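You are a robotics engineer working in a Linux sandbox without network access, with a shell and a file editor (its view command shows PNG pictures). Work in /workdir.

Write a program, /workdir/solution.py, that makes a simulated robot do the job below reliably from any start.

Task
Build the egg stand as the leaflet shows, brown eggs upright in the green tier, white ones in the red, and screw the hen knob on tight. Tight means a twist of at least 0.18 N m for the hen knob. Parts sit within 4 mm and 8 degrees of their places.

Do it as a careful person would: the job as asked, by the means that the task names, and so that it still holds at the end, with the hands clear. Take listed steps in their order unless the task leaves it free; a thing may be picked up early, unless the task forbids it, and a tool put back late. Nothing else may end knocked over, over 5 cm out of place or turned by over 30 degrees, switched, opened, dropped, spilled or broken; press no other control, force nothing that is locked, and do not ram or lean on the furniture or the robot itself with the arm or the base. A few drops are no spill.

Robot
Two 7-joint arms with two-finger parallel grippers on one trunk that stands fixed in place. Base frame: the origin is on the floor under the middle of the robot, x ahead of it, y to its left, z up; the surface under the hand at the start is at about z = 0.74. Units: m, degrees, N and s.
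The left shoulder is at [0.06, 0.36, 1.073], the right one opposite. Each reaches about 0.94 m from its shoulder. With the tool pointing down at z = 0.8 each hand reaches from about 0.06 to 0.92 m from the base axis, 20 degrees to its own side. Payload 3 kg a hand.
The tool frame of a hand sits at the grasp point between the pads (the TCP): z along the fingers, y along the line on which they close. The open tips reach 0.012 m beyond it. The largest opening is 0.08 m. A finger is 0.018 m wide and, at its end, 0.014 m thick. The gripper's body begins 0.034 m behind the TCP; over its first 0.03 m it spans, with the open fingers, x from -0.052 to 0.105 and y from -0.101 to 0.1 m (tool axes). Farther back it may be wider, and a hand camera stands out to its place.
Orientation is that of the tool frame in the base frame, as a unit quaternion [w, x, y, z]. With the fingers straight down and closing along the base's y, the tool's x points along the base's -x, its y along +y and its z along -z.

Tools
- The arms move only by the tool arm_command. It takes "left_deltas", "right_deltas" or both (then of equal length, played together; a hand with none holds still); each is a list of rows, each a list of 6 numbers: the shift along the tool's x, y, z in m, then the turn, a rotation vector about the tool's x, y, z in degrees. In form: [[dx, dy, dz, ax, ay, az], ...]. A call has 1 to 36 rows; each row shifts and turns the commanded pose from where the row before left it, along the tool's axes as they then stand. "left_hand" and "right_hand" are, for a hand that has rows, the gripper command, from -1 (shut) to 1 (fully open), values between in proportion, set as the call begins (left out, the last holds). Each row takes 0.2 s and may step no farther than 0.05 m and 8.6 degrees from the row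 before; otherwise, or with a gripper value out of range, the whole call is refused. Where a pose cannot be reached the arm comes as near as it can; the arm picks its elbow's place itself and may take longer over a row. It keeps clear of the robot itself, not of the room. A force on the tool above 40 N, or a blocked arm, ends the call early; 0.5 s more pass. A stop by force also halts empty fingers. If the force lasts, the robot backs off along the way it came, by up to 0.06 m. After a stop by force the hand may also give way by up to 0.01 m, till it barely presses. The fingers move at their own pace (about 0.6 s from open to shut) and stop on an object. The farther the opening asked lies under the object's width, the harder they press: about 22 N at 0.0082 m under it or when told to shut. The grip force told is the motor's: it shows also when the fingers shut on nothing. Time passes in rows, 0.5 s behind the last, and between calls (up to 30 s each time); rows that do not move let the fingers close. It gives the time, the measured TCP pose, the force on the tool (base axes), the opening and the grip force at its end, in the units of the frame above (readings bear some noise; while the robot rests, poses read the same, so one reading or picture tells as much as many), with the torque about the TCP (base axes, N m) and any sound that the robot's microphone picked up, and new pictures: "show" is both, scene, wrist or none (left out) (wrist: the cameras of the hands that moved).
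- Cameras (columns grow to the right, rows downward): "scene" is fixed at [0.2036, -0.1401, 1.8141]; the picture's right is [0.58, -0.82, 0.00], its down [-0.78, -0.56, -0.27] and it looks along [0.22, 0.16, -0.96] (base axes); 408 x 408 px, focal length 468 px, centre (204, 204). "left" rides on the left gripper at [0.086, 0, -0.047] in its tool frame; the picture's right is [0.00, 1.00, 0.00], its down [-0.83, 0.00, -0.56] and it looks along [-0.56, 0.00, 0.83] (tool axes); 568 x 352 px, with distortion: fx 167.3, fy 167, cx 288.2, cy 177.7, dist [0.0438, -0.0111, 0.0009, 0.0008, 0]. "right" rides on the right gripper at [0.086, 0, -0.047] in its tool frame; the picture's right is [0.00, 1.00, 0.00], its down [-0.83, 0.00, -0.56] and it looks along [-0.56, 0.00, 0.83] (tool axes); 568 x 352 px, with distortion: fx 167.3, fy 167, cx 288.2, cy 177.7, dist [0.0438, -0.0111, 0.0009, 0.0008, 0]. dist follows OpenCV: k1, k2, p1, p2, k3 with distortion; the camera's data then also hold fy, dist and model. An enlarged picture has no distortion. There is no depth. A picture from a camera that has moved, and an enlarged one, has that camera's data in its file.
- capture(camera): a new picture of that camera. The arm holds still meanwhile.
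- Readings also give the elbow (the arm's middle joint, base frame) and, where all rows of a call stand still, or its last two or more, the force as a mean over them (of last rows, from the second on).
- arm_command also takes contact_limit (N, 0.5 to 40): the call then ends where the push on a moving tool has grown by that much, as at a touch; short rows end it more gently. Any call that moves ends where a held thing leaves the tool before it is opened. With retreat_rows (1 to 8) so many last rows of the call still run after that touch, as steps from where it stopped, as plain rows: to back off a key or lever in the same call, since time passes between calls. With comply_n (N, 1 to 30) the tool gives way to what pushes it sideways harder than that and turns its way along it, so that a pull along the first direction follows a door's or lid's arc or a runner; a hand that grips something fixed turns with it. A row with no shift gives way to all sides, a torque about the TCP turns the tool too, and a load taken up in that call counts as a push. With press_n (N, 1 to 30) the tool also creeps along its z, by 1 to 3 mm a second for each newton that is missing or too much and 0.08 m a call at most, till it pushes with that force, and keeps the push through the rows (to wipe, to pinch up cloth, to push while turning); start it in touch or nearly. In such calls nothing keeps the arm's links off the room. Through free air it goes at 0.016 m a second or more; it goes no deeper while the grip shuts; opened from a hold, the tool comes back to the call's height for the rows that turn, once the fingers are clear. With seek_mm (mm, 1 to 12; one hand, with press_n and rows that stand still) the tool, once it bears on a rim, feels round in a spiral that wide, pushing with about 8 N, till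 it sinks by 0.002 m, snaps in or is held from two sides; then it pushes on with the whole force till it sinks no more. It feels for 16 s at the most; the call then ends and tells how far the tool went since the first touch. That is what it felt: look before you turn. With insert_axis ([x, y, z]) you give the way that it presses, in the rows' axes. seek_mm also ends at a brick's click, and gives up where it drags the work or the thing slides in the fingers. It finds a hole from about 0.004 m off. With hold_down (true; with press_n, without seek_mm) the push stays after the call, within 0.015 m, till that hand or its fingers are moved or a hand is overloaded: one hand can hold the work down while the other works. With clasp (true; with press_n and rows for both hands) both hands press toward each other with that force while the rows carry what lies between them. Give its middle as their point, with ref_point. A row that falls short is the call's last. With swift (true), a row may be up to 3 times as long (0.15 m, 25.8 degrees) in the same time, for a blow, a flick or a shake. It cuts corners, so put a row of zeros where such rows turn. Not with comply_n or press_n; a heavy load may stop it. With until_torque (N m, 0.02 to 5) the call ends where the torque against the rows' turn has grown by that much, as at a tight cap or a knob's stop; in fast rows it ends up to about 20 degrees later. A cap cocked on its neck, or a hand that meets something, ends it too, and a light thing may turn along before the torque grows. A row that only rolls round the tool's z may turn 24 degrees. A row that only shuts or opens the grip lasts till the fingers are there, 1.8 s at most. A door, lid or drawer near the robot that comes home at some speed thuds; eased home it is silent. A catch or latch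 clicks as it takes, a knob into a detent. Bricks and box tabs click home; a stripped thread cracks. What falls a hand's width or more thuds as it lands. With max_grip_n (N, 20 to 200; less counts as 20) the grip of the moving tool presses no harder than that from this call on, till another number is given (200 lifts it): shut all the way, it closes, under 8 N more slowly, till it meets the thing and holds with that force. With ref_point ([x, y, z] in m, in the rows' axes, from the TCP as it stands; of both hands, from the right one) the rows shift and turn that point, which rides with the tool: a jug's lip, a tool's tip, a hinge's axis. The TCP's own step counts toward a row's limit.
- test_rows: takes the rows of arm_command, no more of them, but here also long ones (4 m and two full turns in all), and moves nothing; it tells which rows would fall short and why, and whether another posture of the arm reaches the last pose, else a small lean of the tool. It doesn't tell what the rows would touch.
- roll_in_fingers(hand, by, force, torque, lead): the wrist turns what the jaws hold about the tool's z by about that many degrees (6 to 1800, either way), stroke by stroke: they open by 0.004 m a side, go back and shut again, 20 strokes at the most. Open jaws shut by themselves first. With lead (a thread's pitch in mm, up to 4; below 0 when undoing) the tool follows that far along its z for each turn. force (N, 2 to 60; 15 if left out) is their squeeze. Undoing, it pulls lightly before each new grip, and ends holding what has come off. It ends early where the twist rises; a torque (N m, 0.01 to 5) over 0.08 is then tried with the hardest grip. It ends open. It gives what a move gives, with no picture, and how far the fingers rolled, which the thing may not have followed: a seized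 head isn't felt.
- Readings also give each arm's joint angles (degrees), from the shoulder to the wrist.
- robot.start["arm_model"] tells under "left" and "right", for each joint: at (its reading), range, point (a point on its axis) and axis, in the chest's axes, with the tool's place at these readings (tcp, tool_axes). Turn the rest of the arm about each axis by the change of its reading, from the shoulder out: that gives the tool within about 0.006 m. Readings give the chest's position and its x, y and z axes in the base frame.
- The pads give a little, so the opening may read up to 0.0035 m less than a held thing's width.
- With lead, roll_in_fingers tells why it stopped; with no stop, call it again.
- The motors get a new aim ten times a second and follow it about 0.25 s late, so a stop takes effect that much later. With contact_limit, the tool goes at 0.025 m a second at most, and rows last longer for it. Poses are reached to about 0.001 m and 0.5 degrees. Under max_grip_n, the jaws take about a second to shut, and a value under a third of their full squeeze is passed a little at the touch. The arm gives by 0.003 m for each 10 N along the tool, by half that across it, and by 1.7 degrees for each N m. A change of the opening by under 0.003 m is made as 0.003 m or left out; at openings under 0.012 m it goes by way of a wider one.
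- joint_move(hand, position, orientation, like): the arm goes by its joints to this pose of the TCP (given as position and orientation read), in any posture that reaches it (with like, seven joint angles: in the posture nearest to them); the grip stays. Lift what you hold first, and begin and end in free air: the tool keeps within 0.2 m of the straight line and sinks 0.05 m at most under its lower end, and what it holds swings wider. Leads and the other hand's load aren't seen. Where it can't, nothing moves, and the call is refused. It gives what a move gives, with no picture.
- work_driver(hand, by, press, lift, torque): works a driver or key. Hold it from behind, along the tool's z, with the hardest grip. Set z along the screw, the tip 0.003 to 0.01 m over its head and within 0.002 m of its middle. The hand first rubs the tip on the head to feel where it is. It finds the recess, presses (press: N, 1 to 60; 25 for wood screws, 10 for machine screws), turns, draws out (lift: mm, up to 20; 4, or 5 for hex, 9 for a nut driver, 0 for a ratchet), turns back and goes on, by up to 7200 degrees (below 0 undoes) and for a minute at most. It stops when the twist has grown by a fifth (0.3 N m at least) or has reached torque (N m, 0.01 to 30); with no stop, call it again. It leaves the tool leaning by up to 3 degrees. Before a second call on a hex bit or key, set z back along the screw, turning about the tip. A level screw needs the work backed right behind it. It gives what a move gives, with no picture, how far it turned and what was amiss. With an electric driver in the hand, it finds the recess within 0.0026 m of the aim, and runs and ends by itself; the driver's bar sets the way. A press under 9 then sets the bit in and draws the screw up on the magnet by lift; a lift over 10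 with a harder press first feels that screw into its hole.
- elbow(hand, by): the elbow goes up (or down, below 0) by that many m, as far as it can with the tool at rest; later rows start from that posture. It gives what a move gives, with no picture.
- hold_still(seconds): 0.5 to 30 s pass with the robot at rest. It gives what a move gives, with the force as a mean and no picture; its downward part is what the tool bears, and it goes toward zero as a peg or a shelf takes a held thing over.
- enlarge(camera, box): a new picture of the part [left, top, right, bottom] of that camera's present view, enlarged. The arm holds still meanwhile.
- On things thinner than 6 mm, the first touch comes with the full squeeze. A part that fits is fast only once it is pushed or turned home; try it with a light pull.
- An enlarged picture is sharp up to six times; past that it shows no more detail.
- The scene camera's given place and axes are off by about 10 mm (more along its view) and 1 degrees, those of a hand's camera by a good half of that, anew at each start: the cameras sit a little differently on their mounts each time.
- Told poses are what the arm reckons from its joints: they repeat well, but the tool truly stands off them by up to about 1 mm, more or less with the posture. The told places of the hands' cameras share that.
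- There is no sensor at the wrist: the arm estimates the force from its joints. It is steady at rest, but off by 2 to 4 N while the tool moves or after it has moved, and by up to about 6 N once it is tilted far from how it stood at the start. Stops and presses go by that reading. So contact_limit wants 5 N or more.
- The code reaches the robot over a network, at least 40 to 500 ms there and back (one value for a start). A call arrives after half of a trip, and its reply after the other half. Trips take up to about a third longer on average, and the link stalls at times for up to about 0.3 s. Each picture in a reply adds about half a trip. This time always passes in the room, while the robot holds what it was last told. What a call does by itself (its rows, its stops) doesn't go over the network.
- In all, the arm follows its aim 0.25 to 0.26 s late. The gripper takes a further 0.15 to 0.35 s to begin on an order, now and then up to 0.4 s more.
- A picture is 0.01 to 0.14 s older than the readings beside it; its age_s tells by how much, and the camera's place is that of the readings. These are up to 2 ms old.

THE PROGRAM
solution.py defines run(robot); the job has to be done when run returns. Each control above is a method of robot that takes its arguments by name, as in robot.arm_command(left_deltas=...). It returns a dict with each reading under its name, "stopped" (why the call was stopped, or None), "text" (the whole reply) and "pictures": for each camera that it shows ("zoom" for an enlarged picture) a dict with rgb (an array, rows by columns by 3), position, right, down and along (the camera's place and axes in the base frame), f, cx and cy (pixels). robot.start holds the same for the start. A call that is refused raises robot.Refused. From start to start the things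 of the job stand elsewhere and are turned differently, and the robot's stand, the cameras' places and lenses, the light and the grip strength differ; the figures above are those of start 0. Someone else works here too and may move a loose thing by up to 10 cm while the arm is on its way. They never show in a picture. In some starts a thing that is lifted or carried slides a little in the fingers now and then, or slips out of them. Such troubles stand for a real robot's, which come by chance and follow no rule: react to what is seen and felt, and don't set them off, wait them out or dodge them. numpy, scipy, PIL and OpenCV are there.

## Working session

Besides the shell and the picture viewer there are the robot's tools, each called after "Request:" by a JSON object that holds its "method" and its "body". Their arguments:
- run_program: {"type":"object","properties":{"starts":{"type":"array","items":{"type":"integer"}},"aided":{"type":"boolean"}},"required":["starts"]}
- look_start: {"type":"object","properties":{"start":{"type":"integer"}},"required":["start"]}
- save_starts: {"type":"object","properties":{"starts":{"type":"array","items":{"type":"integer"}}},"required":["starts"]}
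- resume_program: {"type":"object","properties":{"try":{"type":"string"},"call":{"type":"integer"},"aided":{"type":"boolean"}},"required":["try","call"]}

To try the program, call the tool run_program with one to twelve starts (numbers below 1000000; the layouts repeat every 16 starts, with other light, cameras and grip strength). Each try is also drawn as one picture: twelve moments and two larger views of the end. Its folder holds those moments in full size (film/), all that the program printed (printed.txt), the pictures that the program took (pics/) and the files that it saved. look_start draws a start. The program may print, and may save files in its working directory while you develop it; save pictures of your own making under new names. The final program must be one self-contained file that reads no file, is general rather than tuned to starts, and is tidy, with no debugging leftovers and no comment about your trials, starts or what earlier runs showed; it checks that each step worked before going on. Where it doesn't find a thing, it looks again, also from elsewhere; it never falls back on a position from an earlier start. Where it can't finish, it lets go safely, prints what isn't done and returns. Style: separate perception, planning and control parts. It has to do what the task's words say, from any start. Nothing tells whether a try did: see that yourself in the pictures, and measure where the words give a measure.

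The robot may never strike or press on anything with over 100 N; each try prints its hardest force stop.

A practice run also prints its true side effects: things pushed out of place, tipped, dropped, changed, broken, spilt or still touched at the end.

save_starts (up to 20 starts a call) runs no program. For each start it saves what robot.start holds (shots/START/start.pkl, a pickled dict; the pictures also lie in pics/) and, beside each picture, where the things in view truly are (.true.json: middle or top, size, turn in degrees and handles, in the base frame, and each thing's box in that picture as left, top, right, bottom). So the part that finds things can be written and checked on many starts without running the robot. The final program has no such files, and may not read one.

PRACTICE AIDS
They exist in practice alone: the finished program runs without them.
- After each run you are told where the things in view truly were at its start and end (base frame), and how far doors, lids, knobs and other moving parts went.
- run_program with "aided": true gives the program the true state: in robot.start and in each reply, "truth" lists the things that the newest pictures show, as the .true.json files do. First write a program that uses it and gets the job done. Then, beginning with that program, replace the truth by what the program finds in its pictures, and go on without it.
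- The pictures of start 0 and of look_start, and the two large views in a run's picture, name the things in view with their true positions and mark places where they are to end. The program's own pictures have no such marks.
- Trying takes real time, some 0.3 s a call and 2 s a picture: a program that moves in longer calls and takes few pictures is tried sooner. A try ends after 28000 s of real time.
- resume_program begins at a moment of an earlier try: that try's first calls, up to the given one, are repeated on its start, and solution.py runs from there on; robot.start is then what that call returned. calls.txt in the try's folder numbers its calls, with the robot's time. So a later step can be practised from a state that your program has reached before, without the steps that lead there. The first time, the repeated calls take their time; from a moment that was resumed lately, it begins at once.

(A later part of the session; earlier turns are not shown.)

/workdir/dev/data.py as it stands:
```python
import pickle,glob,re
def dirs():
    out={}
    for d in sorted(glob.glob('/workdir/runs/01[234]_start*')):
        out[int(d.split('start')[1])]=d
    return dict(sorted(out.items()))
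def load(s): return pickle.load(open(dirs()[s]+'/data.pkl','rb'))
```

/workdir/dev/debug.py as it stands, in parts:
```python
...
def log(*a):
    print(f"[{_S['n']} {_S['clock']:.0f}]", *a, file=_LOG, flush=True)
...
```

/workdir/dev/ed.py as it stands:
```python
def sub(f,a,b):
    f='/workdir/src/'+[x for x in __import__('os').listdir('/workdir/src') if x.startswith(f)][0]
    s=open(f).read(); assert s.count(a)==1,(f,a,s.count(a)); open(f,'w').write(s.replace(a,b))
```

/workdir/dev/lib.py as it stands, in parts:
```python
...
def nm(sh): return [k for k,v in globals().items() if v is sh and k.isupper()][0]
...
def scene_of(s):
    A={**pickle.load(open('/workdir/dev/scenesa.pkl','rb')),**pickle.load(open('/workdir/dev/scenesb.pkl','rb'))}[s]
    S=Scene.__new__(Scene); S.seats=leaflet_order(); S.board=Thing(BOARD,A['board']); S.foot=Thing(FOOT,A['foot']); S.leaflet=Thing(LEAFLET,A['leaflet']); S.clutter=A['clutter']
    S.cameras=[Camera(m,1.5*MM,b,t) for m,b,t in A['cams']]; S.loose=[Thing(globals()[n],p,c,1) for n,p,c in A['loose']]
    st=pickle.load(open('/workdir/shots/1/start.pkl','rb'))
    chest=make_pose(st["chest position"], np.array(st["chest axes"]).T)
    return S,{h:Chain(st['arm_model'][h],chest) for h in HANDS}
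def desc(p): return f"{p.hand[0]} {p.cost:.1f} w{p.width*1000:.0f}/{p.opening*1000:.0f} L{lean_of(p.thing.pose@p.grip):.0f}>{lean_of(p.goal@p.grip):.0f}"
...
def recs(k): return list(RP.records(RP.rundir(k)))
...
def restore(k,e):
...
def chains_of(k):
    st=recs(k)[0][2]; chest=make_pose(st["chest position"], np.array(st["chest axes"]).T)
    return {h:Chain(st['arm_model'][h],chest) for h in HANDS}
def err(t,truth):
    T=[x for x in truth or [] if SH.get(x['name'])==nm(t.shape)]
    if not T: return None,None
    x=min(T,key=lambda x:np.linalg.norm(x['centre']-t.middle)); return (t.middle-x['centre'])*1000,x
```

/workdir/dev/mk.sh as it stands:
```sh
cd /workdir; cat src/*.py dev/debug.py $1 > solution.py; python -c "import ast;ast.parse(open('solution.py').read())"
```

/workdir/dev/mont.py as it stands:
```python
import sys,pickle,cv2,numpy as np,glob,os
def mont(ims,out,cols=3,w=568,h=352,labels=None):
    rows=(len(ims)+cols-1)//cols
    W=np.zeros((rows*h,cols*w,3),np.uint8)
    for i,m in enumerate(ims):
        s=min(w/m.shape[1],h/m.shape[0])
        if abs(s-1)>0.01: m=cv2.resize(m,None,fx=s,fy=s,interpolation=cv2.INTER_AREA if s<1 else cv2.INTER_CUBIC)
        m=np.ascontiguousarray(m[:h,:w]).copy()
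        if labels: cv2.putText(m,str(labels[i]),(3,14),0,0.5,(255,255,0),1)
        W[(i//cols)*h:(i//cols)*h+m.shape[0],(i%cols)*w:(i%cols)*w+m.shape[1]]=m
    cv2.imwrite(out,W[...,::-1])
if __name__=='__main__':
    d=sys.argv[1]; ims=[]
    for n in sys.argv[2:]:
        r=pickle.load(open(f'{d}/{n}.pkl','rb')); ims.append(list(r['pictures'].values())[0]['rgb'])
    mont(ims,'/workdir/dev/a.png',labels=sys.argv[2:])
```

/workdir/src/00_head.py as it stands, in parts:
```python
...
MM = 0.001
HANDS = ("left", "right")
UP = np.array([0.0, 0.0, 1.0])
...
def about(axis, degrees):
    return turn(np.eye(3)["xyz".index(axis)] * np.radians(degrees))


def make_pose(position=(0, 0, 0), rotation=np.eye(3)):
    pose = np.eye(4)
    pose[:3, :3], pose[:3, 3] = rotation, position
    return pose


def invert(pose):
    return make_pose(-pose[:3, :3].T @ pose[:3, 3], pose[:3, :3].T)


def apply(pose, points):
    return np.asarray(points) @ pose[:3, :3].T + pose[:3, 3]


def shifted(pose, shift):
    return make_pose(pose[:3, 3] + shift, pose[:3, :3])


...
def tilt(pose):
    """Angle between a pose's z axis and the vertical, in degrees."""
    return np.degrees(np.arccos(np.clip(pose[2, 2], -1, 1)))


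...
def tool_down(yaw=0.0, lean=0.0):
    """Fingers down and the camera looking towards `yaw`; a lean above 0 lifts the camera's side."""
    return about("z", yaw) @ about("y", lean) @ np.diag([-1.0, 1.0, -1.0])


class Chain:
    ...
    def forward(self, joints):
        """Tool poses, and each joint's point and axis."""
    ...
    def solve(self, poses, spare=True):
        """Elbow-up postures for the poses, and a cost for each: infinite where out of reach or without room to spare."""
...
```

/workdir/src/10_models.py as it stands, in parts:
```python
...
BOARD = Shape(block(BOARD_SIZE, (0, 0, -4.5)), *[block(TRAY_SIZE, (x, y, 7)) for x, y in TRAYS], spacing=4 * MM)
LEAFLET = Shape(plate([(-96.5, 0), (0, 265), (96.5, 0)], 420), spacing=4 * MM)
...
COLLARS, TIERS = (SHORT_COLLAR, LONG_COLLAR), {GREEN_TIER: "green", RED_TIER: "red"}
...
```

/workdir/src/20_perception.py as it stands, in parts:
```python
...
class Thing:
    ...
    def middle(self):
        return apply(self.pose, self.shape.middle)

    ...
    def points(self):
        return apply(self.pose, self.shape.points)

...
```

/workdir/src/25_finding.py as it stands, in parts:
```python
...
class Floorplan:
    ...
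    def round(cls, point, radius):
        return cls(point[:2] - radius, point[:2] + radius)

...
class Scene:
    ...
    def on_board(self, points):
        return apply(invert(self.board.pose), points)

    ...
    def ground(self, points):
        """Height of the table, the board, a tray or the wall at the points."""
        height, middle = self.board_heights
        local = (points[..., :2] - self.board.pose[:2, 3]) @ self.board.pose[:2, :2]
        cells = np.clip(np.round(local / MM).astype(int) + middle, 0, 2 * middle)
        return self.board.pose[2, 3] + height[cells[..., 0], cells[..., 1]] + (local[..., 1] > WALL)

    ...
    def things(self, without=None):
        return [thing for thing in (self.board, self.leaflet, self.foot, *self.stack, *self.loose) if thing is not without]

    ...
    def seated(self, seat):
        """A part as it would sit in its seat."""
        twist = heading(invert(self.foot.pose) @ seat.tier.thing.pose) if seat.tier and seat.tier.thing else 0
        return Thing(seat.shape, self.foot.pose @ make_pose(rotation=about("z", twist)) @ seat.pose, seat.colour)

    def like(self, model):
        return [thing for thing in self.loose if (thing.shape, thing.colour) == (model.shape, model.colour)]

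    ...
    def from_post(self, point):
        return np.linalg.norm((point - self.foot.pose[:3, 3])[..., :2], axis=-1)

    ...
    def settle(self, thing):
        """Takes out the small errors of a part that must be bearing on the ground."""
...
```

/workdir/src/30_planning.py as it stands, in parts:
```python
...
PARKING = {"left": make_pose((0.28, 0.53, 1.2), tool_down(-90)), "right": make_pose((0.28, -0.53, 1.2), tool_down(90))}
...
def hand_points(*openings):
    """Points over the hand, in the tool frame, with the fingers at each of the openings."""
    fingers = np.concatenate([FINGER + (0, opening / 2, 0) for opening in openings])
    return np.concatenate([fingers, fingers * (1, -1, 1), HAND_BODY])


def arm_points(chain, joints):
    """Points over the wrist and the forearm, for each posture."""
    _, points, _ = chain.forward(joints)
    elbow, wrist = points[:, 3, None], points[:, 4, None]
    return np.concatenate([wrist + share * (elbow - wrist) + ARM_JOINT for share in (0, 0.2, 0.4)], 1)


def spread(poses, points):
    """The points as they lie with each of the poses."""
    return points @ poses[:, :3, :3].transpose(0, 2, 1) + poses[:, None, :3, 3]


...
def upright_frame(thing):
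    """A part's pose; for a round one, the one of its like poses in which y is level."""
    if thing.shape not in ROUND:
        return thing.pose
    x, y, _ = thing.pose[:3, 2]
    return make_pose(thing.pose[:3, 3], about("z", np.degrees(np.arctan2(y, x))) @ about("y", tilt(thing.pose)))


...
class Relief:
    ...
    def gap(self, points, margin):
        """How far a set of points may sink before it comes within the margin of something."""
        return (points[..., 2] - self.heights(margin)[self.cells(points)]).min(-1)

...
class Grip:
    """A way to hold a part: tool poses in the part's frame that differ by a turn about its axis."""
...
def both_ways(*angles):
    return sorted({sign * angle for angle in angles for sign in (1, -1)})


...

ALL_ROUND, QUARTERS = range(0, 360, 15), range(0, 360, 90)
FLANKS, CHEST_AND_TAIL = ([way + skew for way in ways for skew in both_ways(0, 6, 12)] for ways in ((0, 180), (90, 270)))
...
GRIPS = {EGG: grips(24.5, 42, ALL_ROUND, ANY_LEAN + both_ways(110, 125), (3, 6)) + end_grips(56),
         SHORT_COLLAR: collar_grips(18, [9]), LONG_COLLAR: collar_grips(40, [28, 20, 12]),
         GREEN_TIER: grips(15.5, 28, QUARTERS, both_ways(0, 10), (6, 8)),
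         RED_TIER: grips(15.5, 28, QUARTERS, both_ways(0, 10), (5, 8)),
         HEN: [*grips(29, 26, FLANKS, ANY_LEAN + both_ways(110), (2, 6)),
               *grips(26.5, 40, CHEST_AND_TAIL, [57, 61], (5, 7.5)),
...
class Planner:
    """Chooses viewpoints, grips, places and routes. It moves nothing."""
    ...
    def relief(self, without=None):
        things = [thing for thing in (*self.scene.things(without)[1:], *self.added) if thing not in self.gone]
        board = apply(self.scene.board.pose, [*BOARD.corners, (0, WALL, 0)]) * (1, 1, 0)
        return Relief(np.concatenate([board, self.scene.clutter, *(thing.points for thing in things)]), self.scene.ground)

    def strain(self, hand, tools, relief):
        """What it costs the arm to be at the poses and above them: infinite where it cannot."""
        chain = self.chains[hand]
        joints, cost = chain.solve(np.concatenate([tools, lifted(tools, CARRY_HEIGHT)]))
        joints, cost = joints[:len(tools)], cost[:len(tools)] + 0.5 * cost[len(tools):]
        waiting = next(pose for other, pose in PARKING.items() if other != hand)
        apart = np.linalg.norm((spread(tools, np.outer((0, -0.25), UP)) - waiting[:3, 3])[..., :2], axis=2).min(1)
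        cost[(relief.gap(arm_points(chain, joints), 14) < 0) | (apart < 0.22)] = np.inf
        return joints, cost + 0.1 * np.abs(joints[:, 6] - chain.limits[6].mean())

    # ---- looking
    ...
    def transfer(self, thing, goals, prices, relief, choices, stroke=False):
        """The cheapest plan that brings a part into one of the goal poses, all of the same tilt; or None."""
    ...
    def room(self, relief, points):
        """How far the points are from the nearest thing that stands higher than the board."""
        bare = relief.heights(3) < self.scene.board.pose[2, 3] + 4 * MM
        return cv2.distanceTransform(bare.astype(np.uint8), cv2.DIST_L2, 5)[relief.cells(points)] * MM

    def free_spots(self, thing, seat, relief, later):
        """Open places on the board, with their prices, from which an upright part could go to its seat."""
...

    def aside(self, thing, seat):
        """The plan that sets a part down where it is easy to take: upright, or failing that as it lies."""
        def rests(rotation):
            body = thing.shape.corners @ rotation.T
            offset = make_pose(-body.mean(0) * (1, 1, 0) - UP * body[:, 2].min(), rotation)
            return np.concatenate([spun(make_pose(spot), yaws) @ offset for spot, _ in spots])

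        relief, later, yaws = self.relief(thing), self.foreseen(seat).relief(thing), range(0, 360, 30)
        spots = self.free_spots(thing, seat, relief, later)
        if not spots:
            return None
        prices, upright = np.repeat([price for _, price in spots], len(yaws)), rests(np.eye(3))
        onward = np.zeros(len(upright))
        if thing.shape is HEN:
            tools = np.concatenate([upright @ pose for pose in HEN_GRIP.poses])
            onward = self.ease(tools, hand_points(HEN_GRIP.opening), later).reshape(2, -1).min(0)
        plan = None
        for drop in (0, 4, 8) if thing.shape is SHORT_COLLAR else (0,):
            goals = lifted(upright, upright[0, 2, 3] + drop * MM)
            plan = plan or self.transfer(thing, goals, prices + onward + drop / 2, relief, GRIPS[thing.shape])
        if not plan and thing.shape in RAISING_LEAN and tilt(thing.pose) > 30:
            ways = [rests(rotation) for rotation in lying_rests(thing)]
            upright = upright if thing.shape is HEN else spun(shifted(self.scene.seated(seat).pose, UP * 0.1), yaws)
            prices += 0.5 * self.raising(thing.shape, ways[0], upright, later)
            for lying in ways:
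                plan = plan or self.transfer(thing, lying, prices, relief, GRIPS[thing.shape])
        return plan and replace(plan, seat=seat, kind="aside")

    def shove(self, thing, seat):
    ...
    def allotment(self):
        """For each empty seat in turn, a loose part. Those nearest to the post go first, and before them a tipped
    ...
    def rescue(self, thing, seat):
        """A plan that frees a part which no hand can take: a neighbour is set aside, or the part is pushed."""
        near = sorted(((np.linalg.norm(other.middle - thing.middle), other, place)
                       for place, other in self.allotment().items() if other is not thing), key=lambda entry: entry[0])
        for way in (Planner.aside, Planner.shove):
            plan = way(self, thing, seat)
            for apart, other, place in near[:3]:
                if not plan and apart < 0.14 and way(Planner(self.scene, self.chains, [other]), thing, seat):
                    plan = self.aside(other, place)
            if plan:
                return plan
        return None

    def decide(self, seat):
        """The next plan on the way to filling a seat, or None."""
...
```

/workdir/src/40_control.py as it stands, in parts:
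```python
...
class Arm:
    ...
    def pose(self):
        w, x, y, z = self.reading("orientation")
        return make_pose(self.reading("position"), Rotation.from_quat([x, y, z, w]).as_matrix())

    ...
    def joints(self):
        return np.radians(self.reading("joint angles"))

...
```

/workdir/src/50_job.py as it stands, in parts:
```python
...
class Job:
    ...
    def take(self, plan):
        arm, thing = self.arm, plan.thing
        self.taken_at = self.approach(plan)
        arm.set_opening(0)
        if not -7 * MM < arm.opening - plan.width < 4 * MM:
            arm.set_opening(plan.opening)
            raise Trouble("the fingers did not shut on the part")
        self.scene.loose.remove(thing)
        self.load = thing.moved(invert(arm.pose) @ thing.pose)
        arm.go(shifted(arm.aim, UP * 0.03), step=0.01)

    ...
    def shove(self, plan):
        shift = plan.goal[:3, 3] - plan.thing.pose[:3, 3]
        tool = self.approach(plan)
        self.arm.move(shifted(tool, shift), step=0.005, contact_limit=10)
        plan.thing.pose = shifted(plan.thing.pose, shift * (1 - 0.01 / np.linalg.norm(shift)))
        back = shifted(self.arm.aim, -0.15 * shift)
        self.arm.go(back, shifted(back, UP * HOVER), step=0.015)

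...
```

```bash
cd /workdir; cat > dev/top.py <<'EOF'
import sys; sys.path.insert(0,'/workdir/dev')
from lib import *
def top(S,extra=(),centre=None,size=0.5,px=900):
    c=S.board.pose[:3,3] if centre is None else centre
    im=np.full((px,px,3),200,'u1'); f=lambda p:np.column_stack([px/2-(p[:,1]-c[1])/size*px,px/2-(p[:,0]-c[0])/size*px]).astype(int)
    cols={'brown':(150,90,40),'white':(255,255,255),'green':(0,140,0),'red':(200,0,0),'dark':(50,50,50),'':(120,120,160)}
    for t in S.things():
        P=t.points
        if t.shape is LEAFLET: P=P[P[:,2]<0.80]
        for x,y in f(P[np.argsort(P[:,2])]): cv2.circle(im,(x,y),2,cols[t.colour] if t.shape is not BOARD else (225,220,190),-1)
    for P in extra:
        for x,y in f(P): cv2.circle(im,(x,y),1,(0,0,255),-1)
    cv2.imwrite('/workdir/dev/a.png',im[...,::-1])
EOF
cat > dev/t22.py <<'EOF'
import sys; sys.path.insert(0,'/workdir/dev')
from top import *
k='020_start52'; S,a,e=restore(k,(346,'decide')); P=Planner(S,chains_of(k)); seat=a[0]
for t in S.loose: print(nm(t.shape),t.colour,t.middle.round(3),round(tilt(t.pose)),round(t.score,2),err(t,e['truth'])[0].round(1))
th=S.like(seat)[0]; print(th.pose[:3,2], S.on_board(th.middle), apply(invert(S.leaflet.pose),th.middle), S.from_post(th.middle))
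top(S,centre=np.array([0.55,0.1,0]),size=0.7)
for name in('to_seat','aside','shove'):
    t=time.time(); p=getattr(P,name)(th,seat); print(name,p and desc(p),round(time.time()-t))
for o in S.loose:
    if o is not th and np.linalg.norm(o.middle-th.middle)<0.15:
        Q=Planner(S,P.chains,[o]); print('without',nm(o.shape),o.middle.round(3),[p and desc(p) for p in (Q.aside(th,seat),Q.shove(th,seat))])
        pl=[s for s,t in P.allotment().items() if t is o][0]; p=P.aside(o,pl); print('  aside it',p and desc(p))
EOF
OMP_NUM_THREADS=1 python dev/t22.py
```

```text
RED_TIER red [0.39 0.4  0.76] 0 0.81 [ 1.  -0.3  1.2]
EGG white [0.62 0.06 0.78] 0 0.9 [ 0.9 -0.1  1.4]
SHORT_COLLAR brown [0.33 0.22 0.76] 0 0.83 [ 0.5 -0.4  1.2]
EGG white [ 0.65 -0.16  0.77] 0 0.83 [ 0.1 -0.5  1.2]
EGG white [ 0.37 -0.11  0.78] 2 0.87 [0.8 0.6 2.5]
EGG white [ 0.36 -0.19  0.78] 0 0.89 [0.7 0.6 1.2]
HEN white [0.54 0.51 0.76] 89 0.76 [0.4 0.5 1.9]
LONG_COLLAR brown [0.68 0.07 0.76] 90 0.85 [0.7 0.1 0.7]
[-0.59  0.81  0.  ] [ 0.21 -0.09  0.01] [-0.12 -0.11  0.02] 0.20873128622879888
to_seat None 0
aside None 9
shove None 0
without EGG [0.62 0.06 0.78] [None, None]
  aside it l 0.6 w42/58 L0>0
```

View /workdir/dev/a.png

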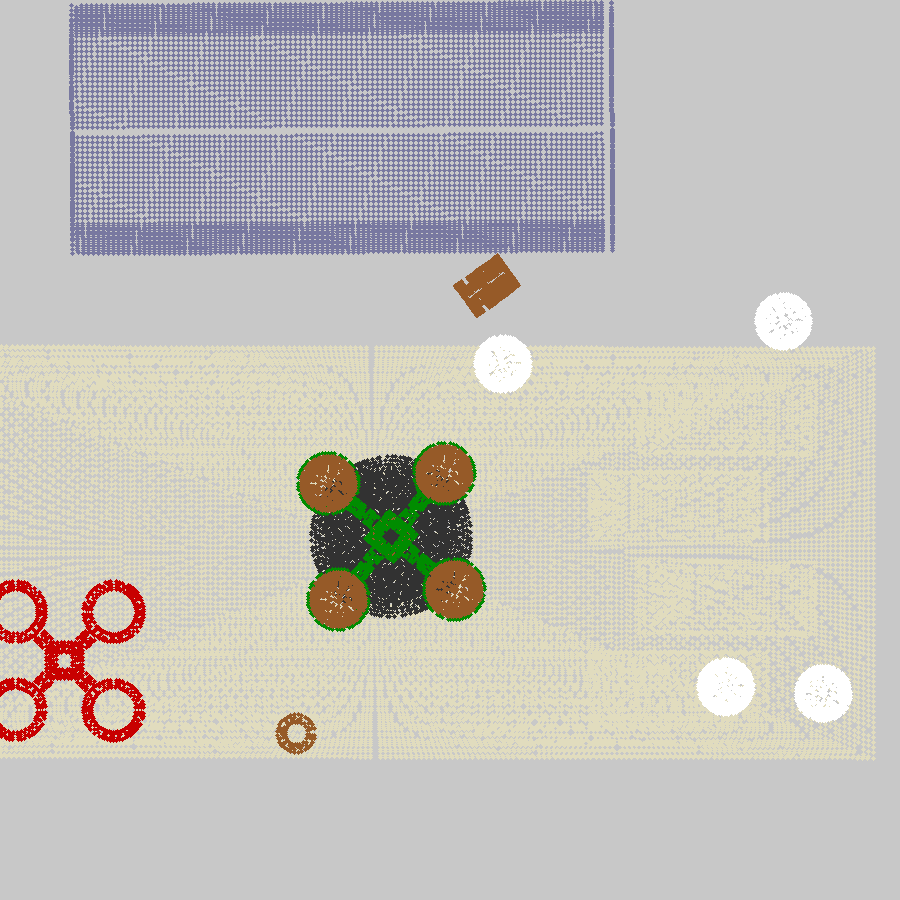

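```bash
cd /workdir; cat > dev/t23.py <<'EOF'
import sys; sys.path.insert(0,'/workdir/dev')
from lib import *
import glob
def skel(ch,j):
    tool,p,_=ch.forward(np.radians(j)); tool,p=tool[0],p[0]
    P=[p[1],p[3],p[4],tool[:3,3]-0.05*tool[:3,2]]
    return np.concatenate([np.linspace(a,b,12) for a,b in zip(P,P[1:])])
for d in sorted(glob.glob('runs/01[6-8]*')+glob.glob('runs/020*')):
    k=d.split('/')[-1]
    try: R=recs(k); C=chains_of(k)
    except Exception as e: print(k,'no'); continue
    out=[]
    for n,(name,kw,r) in enumerate(R):
        if isinstance(r,str): out.append((9,n,'REFUSED '+str(np.round(kw.get('position',0),2)))); continue
        if 'left_joint angles' not in r: continue
        a,b=(skel(C[h],r[h+'_joint angles']) for h in HANDS); D=np.linalg.norm(a[:,None]-b[None],axis=2); i,j=np.unravel_index(D.argmin(),D.shape)
        bad='other arm' in r['text'] or 'out of reach' in r['text']
        out.append((D.min(),n,f"{i//12}{j//12} j1 {r['left_joint angles'][0]:.0f}/{r['right_joint angles'][0]:.0f}"+(' BAD' if bad else '')))
        if bad and k=='020_start52': print([l for l in r['text'].splitlines() if 'reach' in l][0][:300], r['right_position'], r['right_joint angles'], r['left_joint angles'],r['left_position'])
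    print(k,[f"{d:.3f}@{n} {s}" for d,n,s in sorted(out)[:2]+[o for o in out if 'BAD' in o[2] or 'REF' in o[2]][:4]])
EOF
OMP_NUM_THREADS=1 python dev/t23.py
```

```text
016_start32 no
016_start35 no
016_start36 no
016_start39 no
016_start42 no
016_start44 no
016_start45 no
016_start46 no
017_start34 no
017_start48 no
018_start33 ['0.230@1245 22 j1 59/-16', '0.231@1399 22 j1 59/-16', '9.000@285 REFUSED [0.29 0.38 0.96]', '9.000@336 REFUSED [0.29 0.38 0.96]', '9.000@382 REFUSED [0.29 0.38 0.96]']
018_start50 ['0.217@47 22 j1 -22/65', '0.222@45 22 j1 -22/64']
right hand out of reach, approached as far as the arm can: row 10 (row 10: the arm would meet the other arm; short by 0.024 m and 2.0 degrees) [0.3174, 0.3001, 0.8351] [83.8, 44.0, -13.3, 93.4, -25.3, 39.9, -72.9] [-34.5, -51.6, -2.1, 143.0, -1.5, 88.5, -125.6] [0.2798, 0.5302, 1.1996]
right hand out of reach, approached as far as the arm can: row 3 (row 3: the arm would meet the other arm; short by 0.018 m and 0.0 degrees) [0.3178, 0.2999, 0.8706] [67.1, 39.9, 6.9, 92.7, -41.2, 48.0, -66.1] [-34.5, -51.6, -2.2, 143.0, -1.5, 88.5, -125.6] [0.28, 0.5302, 1.1996]
020_start52 ['0.229@145 01 j1 -34/84 BAD', '0.232@146 01 j1 -34/67 BAD', '9.000@144 REFUSED [0.3  0.3  0.82]', '0.229@145 01 j1 -34/84 BAD', '0.232@146 01 j1 -34/67 BAD']
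020_start55 ['0.294@256 01 j1 -34/64', '0.294@257 01 j1 -34/64']
020_start56 ['0.289@93 02 j1 -34/68', '0.296@94 01 j1 -34/68']
020_start61 ['0.336@45 22 j1 -34/63', '0.398@1 22 j1 5/23']
```

```bash
cd /workdir; cat > dev/t24.py <<'EOF'
import sys; sys.path.insert(0,'/workdir/dev')
from lib import *
for k in ('018_start33','018_start50','020_start52','020_start55','020_start56','020_start61'):
    R=recs(k); C=chains_of(k); out=[]
    for n,(name,kw,r) in enumerate(R):
        for h,o in (HANDS,HANDS[::-1]):
            if isinstance(r,str):
                if kw['hand']!=h: continue
                w,x,y,z=kw['orientation']; T=make_pose(kw['position'],Rotation.from_quat([x,y,z,w]).as_matrix()); tag='REF'
            elif h+'_position' in r and (kw.get('hand')==h or h+'_deltas' in kw):
                w,x,y,z=r[h+'_orientation']; T=make_pose(r[h+'_position'],Rotation.from_quat([x,y,z,w]).as_matrix()); tag='BAD' if 'out of reach' in r['text'] else ''
            else: continue
            if abs(T[1,3]-C[o].shoulder[1])>0.4: continue
            j,_=C[h].solve(T); p=C[h].forward(j)[1][0]
            out.append((min(np.linalg.norm(np.linspace(p[3],p[4],6)-C[o].points[1],axis=1)),n,tag,h[0],np.degrees(j[0,0])))
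    print(k,[f"{d:.3f}@{n}{t} {h} {j:.0f}" for d,n,t,h,j in sorted(out)[:7]])
print(C['left'].points.round(3))
EOF
OMP_NUM_THREADS=1 python dev/t24.py
```

```text
018_start33 ['0.215@285REF r 74', '0.215@336REF r 74', '0.215@382REF r 74', '0.346@1494 r 62', '0.346@1497 r 62', '0.346@1496 r 62', '0.347@1500 r 62']
018_start50 ['0.300@81 r 69', '0.304@47 r 66', '0.307@83 r 69', '0.307@69 r 68', '0.313@68 r 68', '0.334@45 r 63', '0.344@393 r 66']
020_start52 ['0.229@146BAD r 73', '0.230@144REF r 74', '0.235@145BAD r 73', '0.237@147 r 73', '0.240@160 r 73', '0.241@158 r 73', '0.243@148 r 74']
020_start55 ['0.294@256 r 66', '0.294@257 r 66', '0.307@255 r 66', '0.311@250 r 66', '0.313@252 r 66', '0.321@253 r 66', '0.321@254 r 66']
020_start56 ['0.290@93 r 67', '0.297@94 r 67', '0.298@96 r 67', '0.299@97 r 67', '0.306@100 r 67', '0.317@99 r 67', '0.317@98 r 67']
020_start61 ['0.354@45 r 62', '0.455@12 r 55', '0.462@33 r 53', '0.519@43 r 45', '0.521@86 l 49', '0.538@35 r 43', '0.543@47 r 43']
[[ 0.06  0.36  1.07]
 [ 0.06  0.36  1.07]
 [-0.02  0.37  1.38]
 [ 0.06  0.36  1.4 ]
 [ 0.41  0.31  1.23]
 [ 0.41  0.31  1.23]
 [ 0.49  0.29  1.12]]
```

```bash
cd /workdir; python - <<'EOF'
import sys,re; sys.path.insert(0,'dev')
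from ed import sub
sub('30','''        waiting = next(pose for other, pose in PARKING.items() if other != hand)
        apart = np.linalg.norm((spread(tools, np.outer((0, -0.25), UP)) - waiting[:3, 3])[..., :2], axis=2).min(1)
        cost[(relief.gap(arm_points(chain, joints), 14) < 0) | (apart < 0.22)] = np.inf
        return joints, cost + 0.1 * np.abs(joints[:, 6] - chain.limits[6].mean())
''','''        forearm, other = arm_points(chain, joints), HANDS[1 - HANDS.index(hand)]
        from_hand = np.linalg.norm((spread(tools, np.outer((0, -0.25), UP)) - PARKING[other][:3, 3])[..., :2], axis=2).min(1)
        from_shoulder = np.linalg.norm(forearm - self.chains[other].shoulder, axis=2).min(1)
        cost[(relief.gap(forearm, 14) < 0) | (from_hand < 0.22) | (from_shoulder < 0.185)] = np.inf
        cost += 25 * np.clip(0.225 - from_shoulder, 0, None)
        return joints, cost + 0.1 * np.abs(joints[:, 6] - chain.limits[6].mean())
''')
sub('30','''ALL_ROUND, QUARTERS = range''','''def pinches(thing):
    """Grips from above across a part's middle, in any direction. The part may turn as the fingers close."""
    found = []
    for yaw, lean in product(ALL_ROUND, both_ways(0, 12, 24)):
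        tool = make_pose(thing.middle, tool_down(yaw, lean))
        x, y, _ = apply(invert(tool), thing.points).T
        low, high = y[np.abs(x) < 9 * MM].min(), y[np.abs(x) < 9 * MM].max()
        poses = [invert(upright_frame(thing)) @ tool @ make_pose((0, (low + high) / 2, -back * MM)) for back in (2, 5)]
        if high - low < 0.065:
            found.append(Grip(np.array(poses), lean, 0.6 * (high - low), high - low + 0.011, 3 + abs(lean) / 50))
    return found


ALL_ROUND, QUARTERS = range''')
sub('30','''    def aside(self, thing, seat):
        """The plan that sets a part down where it is easy to take: upright, or failing that as it lies."""
''','''    def aside(self, thing, seat, choices=None):
        """The plan that sets a part down where it is easy to take: upright, or failing that as it lies."""
''')
sub('30','''        spots = self.free_spots(thing, seat, relief, later)
''','''        spots, choices = self.free_spots(thing, seat, relief, later), choices or GRIPS[thing.shape]
''')
sub('30','''prices + onward + drop / 2, relief, GRIPS[thing.shape])''','''prices + onward + drop / 2, relief, choices)''')
sub('30','''self.transfer(thing, lying, prices, relief, GRIPS[thing.shape])
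        return plan and replace(plan, seat=seat, kind="aside")
''','''self.transfer(thing, lying, prices, relief, choices)
        return plan and replace(plan, seat=seat, kind="aside")

    def pinch(self, thing, seat):
        """The plan that sets aside a part at which no proper grip has room."""
        plan = self.aside(thing, seat, pinches(thing))
        return plan and replace(plan, kind="pinch")
''')
sub('30','''        for way in (Planner.aside, Planner.shove):''','''        for way in (Planner.aside, Planner.shove, Planner.pinch):''')
sub('50','''        if not -7 * MM < arm.opening - plan.width < 4 * MM:''','''        if not plan.width - 7 * MM < arm.opening < plan.opening - 5 * MM:''')
EOF
cat >> dev/t22.py <<'EOF'
t=time.time(); p=P.pinch(th,seat); print('pinch',p and desc(p),time.time()-t)
t=time.time(); p=P.decide(seat); print('decide',p and (p.kind,desc(p)),time.time()-t)
if p: top(S,[apply(p.thing.pose@p.grip,hand_points(p.opening))],centre=np.array([0.55,0.1,0]),size=0.7)
EOF
OMP_NUM_THREADS=1 python dev/t22.py | tail -7; cat dev/simplan.py dev/sp.sh
```

```text
to_seat None 0
aside None 8
shove None 0
without EGG [0.62 0.06 0.78] [None, None]
  aside it l 0.6 w42/58 L0>0
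pinch l 6.1 w29/59 L12>12 7.779099941253662
decide ('pinch', 'l 6.1 w29/59 L12>12') 32.62291669845581
from lib import *
for s in map(int,sys.argv[1:]):
    S,ch=scene_of(s); P=Planner(S,ch); t0=time.time(); log=[]
    for t in S.loose: S.settle(t)
    def routes(p):
        a=p.thing.pose@p.grip; b=p.goal@p.grip
        r,_=P.route(p.hand,shifted(a,UP*0.03),shifted(b,UP*0.03),p.width,Thing(p.thing.shape,invert(p.grip)))
        return ' NOROUTE' if r is None else ''
    n=0
    for seat in S.seats:
        while not seat.thing and n<21:
            n+=1
            p=P.decide(seat)
            if not p: log.append('STUCK '+seat.name); S.loose.remove(P.allotment()[seat]); seat.thing=S.seated(seat); break
            if P.viewpoints(p.thing.middle,p.hand)[0] is None: log.append('NOVIEW')
            S.loose.remove(p.thing); r=routes(p)
            if p.kind!='to_seat': log.append(f'[{S.seats.index(seat)}]{p.kind[:2]}:{p.seat.name[:7]} t{tilt(p.thing.pose):.0f}>{tilt(p.goal):.0f} '+desc(p)+r); S.loose.append(p.thing.moved(p.goal)); continue
            if p.cost>3.5 or r or lean_of(p.goal@p.grip)>17: log.append(seat.name[:7]+' '+desc(p)+r)
            seat.thing=S.seated(seat)
    print(s%16,'%.0fs'%(time.time()-t0),n,' | '.join(dict.fromkeys(log))[:420],flush=True)
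export OMP_NUM_THREADS=1; cd /workdir/dev; timeout 560 python simplan.py 0 17 18 19 20 21 22 23 > o1.txt 2>&1 & timeout 560 python simplan.py 24 25 26 27 28 29 30 31 > o2.txt 2>&1; wait; cat o1.txt o2.txt
```

```bash
cd /workdir; cat > dev/mc.py <<'EOF'
"""Plan-level trials in which the part that the hand is heading for is moved."""
from lib import *
import copy
def moved(S,t,rng):
    others=np.concatenate([o.points for o in S.things(t)[1:]]); 
    from scipy.spatial import cKDTree
    tree=cKDTree(others)
    for _ in range(200):
        pose=shifted(t.pose,about('z',rng.uniform(0,360))[:,0]*rng.uniform(0.03,0.1))
        pose=make_pose(t.moved(pose).middle,about('z',rng.uniform(-40,40)))@make_pose(-t.moved(pose).middle)@pose
        P=t.moved(pose).points; g=S.ground(P)
        if np.ptp(g)>MM or t.shape in COLLARS and 10<tilt(pose)<80: continue
        pose=shifted(pose,-UP*(P[:,2]-g).min()); P=t.moved(pose).points
        if tree.query(P)[0].min()>3*MM and S.on_board(P)[:,0].min()>-0.2 and apply(invert(S.leaflet.pose),P)[:,0].max()<-0.095 and S.from_post(P).min()>0.066: return pose
for seed in map(int,sys.argv[1:]):
    rng=np.random.default_rng(seed); s=[0,*range(17,32)][seed%16]
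    S,ch=scene_of(s); P=Planner(S,ch); t0=time.time(); log=[]
    for t in S.loose: S.settle(t)
    n=0
    for seat in S.seats:
        done=False
        while not seat.thing and n<60:
            n+=1
            p=P.decide(seat)
            if p and not done and rng.random()<0.5:
                done=True; pose=moved(S,p.thing,rng)
                if pose is not None:
                    S.loose.remove(p.thing); S.loose.append(p.thing.moved(pose)); continue
            if not p:
                t=P.allotment()[seat]; log.append(f'STUCK {seat.name} {t.middle.round(3)} t{tilt(t.pose):.0f} post{S.from_post(t.middle):.3f}')
                th=lambda t:t and (nm(t.shape),t.pose.copy(),t.colour,t.score)
                pickle.dump(dict(s=s,seat=S.seats.index(seat),loose=[th(t) for t in S.loose],seats=[th(x.thing) for x in S.seats]),open(f'/workdir/dev/stuck/{seed}_{n}.pkl','wb'))
                S.loose.remove(t); seat.thing=S.seated(seat); break
            S.loose.remove(p.thing)
            if p.kind!='to_seat':
                if p.kind!='aside': log.append(f'[{S.seats.index(seat)}]{p.kind[:2]}:{p.seat.name[:7]}')
                S.loose.append(p.thing.moved(p.goal)); continue
            seat.thing=S.seated(seat)
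    print(seed,s%16,'%.0fs'%(time.time()-t0),n,' | '.join(log)[:300],flush=True)
EOF
mkdir -p dev/stuck; bash dev/sp.sh | cut -c1-260
```

```text
0 12s 16 [13]as:hen kno t90>90 r 4.0 w40/56 L19>18 | [13]as:hen kno t90>0 r 3.7 w40/56 L33>57
1 10s 16 [13]as:hen kno t91>90 r 3.2 w26/42 L4>0 | [13]as:hen kno t90>0 l 3.8 w40/56 L33>57
2 6s 14 
3 26s 17 [0]as:white e t0>0 l 0.9 w42/58 L0>0 | [0]as:hen kno t89>0 l 4.5 w40/56 L28>61 | [6]as:long co t90>180 l 7.1 w29/45 L33>57
4 26s 19 [0]sh:hen kno t87>87 r 1.9 w0/0 L0>0 | lower s r 3.1 w29/45 L3>24 | [4]as:brown e t85>90 l 4.6 w56/72 L16>15 | brown e l 4.4 w42/58 L56>34 | [6]as:long co t90>90 l 4.2 w29/45 L0>0 | long co l 3.8 w29/45 L45>45 | [13]as:hen kno t87>90 r 6.6 w58/74 L5>0
5 13s 17 [4]as:brown e t104>90 r 3.8 w42/58 L6>20 | brown e l 4.4 w42/58 L50>40 | [13]as:hen kno t92>90 r 3.2 w26/42 L2>0 | [13]as:hen kno t90>0 l 3.8 w40/56 L33>57
6 33s 17 [6]as:long co t90>90 l 3.8 w29/45 L0>0 | long co l 3.7 w29/45 L45>45 | [13]as:hen kno t90>90 r 3.6 w40/56 L0>6 | [13]as:hen kno t90>0 l 3.9 w40/56 L33>57
7 37s 17 [0]as:long co t59>90 r 5.6 w29/45 L34>15 | long co l 3.8 w29/45 L45>45 | [13]as:hen kno t90>90 r 6.5 w58/74 L11>15 | [13]as:hen kno t90>0 l 4.1 w40/56 L33>57
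8 8s 15 [0]as:hen kno t88>0 l 8.3 w40/56 L27>61
9 10s 16 [0]as:white e t0>0 r 0.6 w42/58 L0>0 | [13]as:hen kno t87>0 r 6.8 w40/56 L27>61
10 10s 16 [0]as:hen kno t89>90 l 7.4 w51/67 L9>0 | [13]as:hen kno t90>0 l 3.6 w40/56 L33>57
11 21s 16 [6]as:long co t90>90 l 4.2 w29/45 L0>0 | long co l 3.8 w29/45 L50>40 | [13]as:hen kno t90>0 r 4.7 w40/56 L29>61
12 29s 17 [0]as:brown e t0>0 l 1.4 w42/58 L0>0 | lower s l 5.2 w29/45 L7>45 | [13]as:hen kno t88>90 l 4.9 w40/49 L22>21 | [13]as:hen kno t90>0 l 3.8 w40/56 L33>57
13 12s 17 [0]as:hen kno t81>90 l 7.5 w51/67 L12>19 | [13]as:hen kno t90>90 l 6.0 w58/74 L4>30 | [13]as:hen kno t90>0 l 3.7 w40/56 L33>57
14 10s 15 [0]as:hen kno t90>0 r 6.3 w40/56 L29>61
15 20s 17 [0]as:white e t0>0 r 1.2 w42/58 L0>0 | [13]as:hen kno t89>90 l 4.7 w40/56 L21>21 | [13]as:hen kno t90>0 l 3.8 w40/56 L33>57
```

```bash
cd /workdir; bash dev/mk.sh; cd dev; export OMP_NUM_THREADS=1; nohup nice -n 19 python mc.py $(seq 0 47) > mc1.txt 2>&1 &
```

```text
(no output)
```

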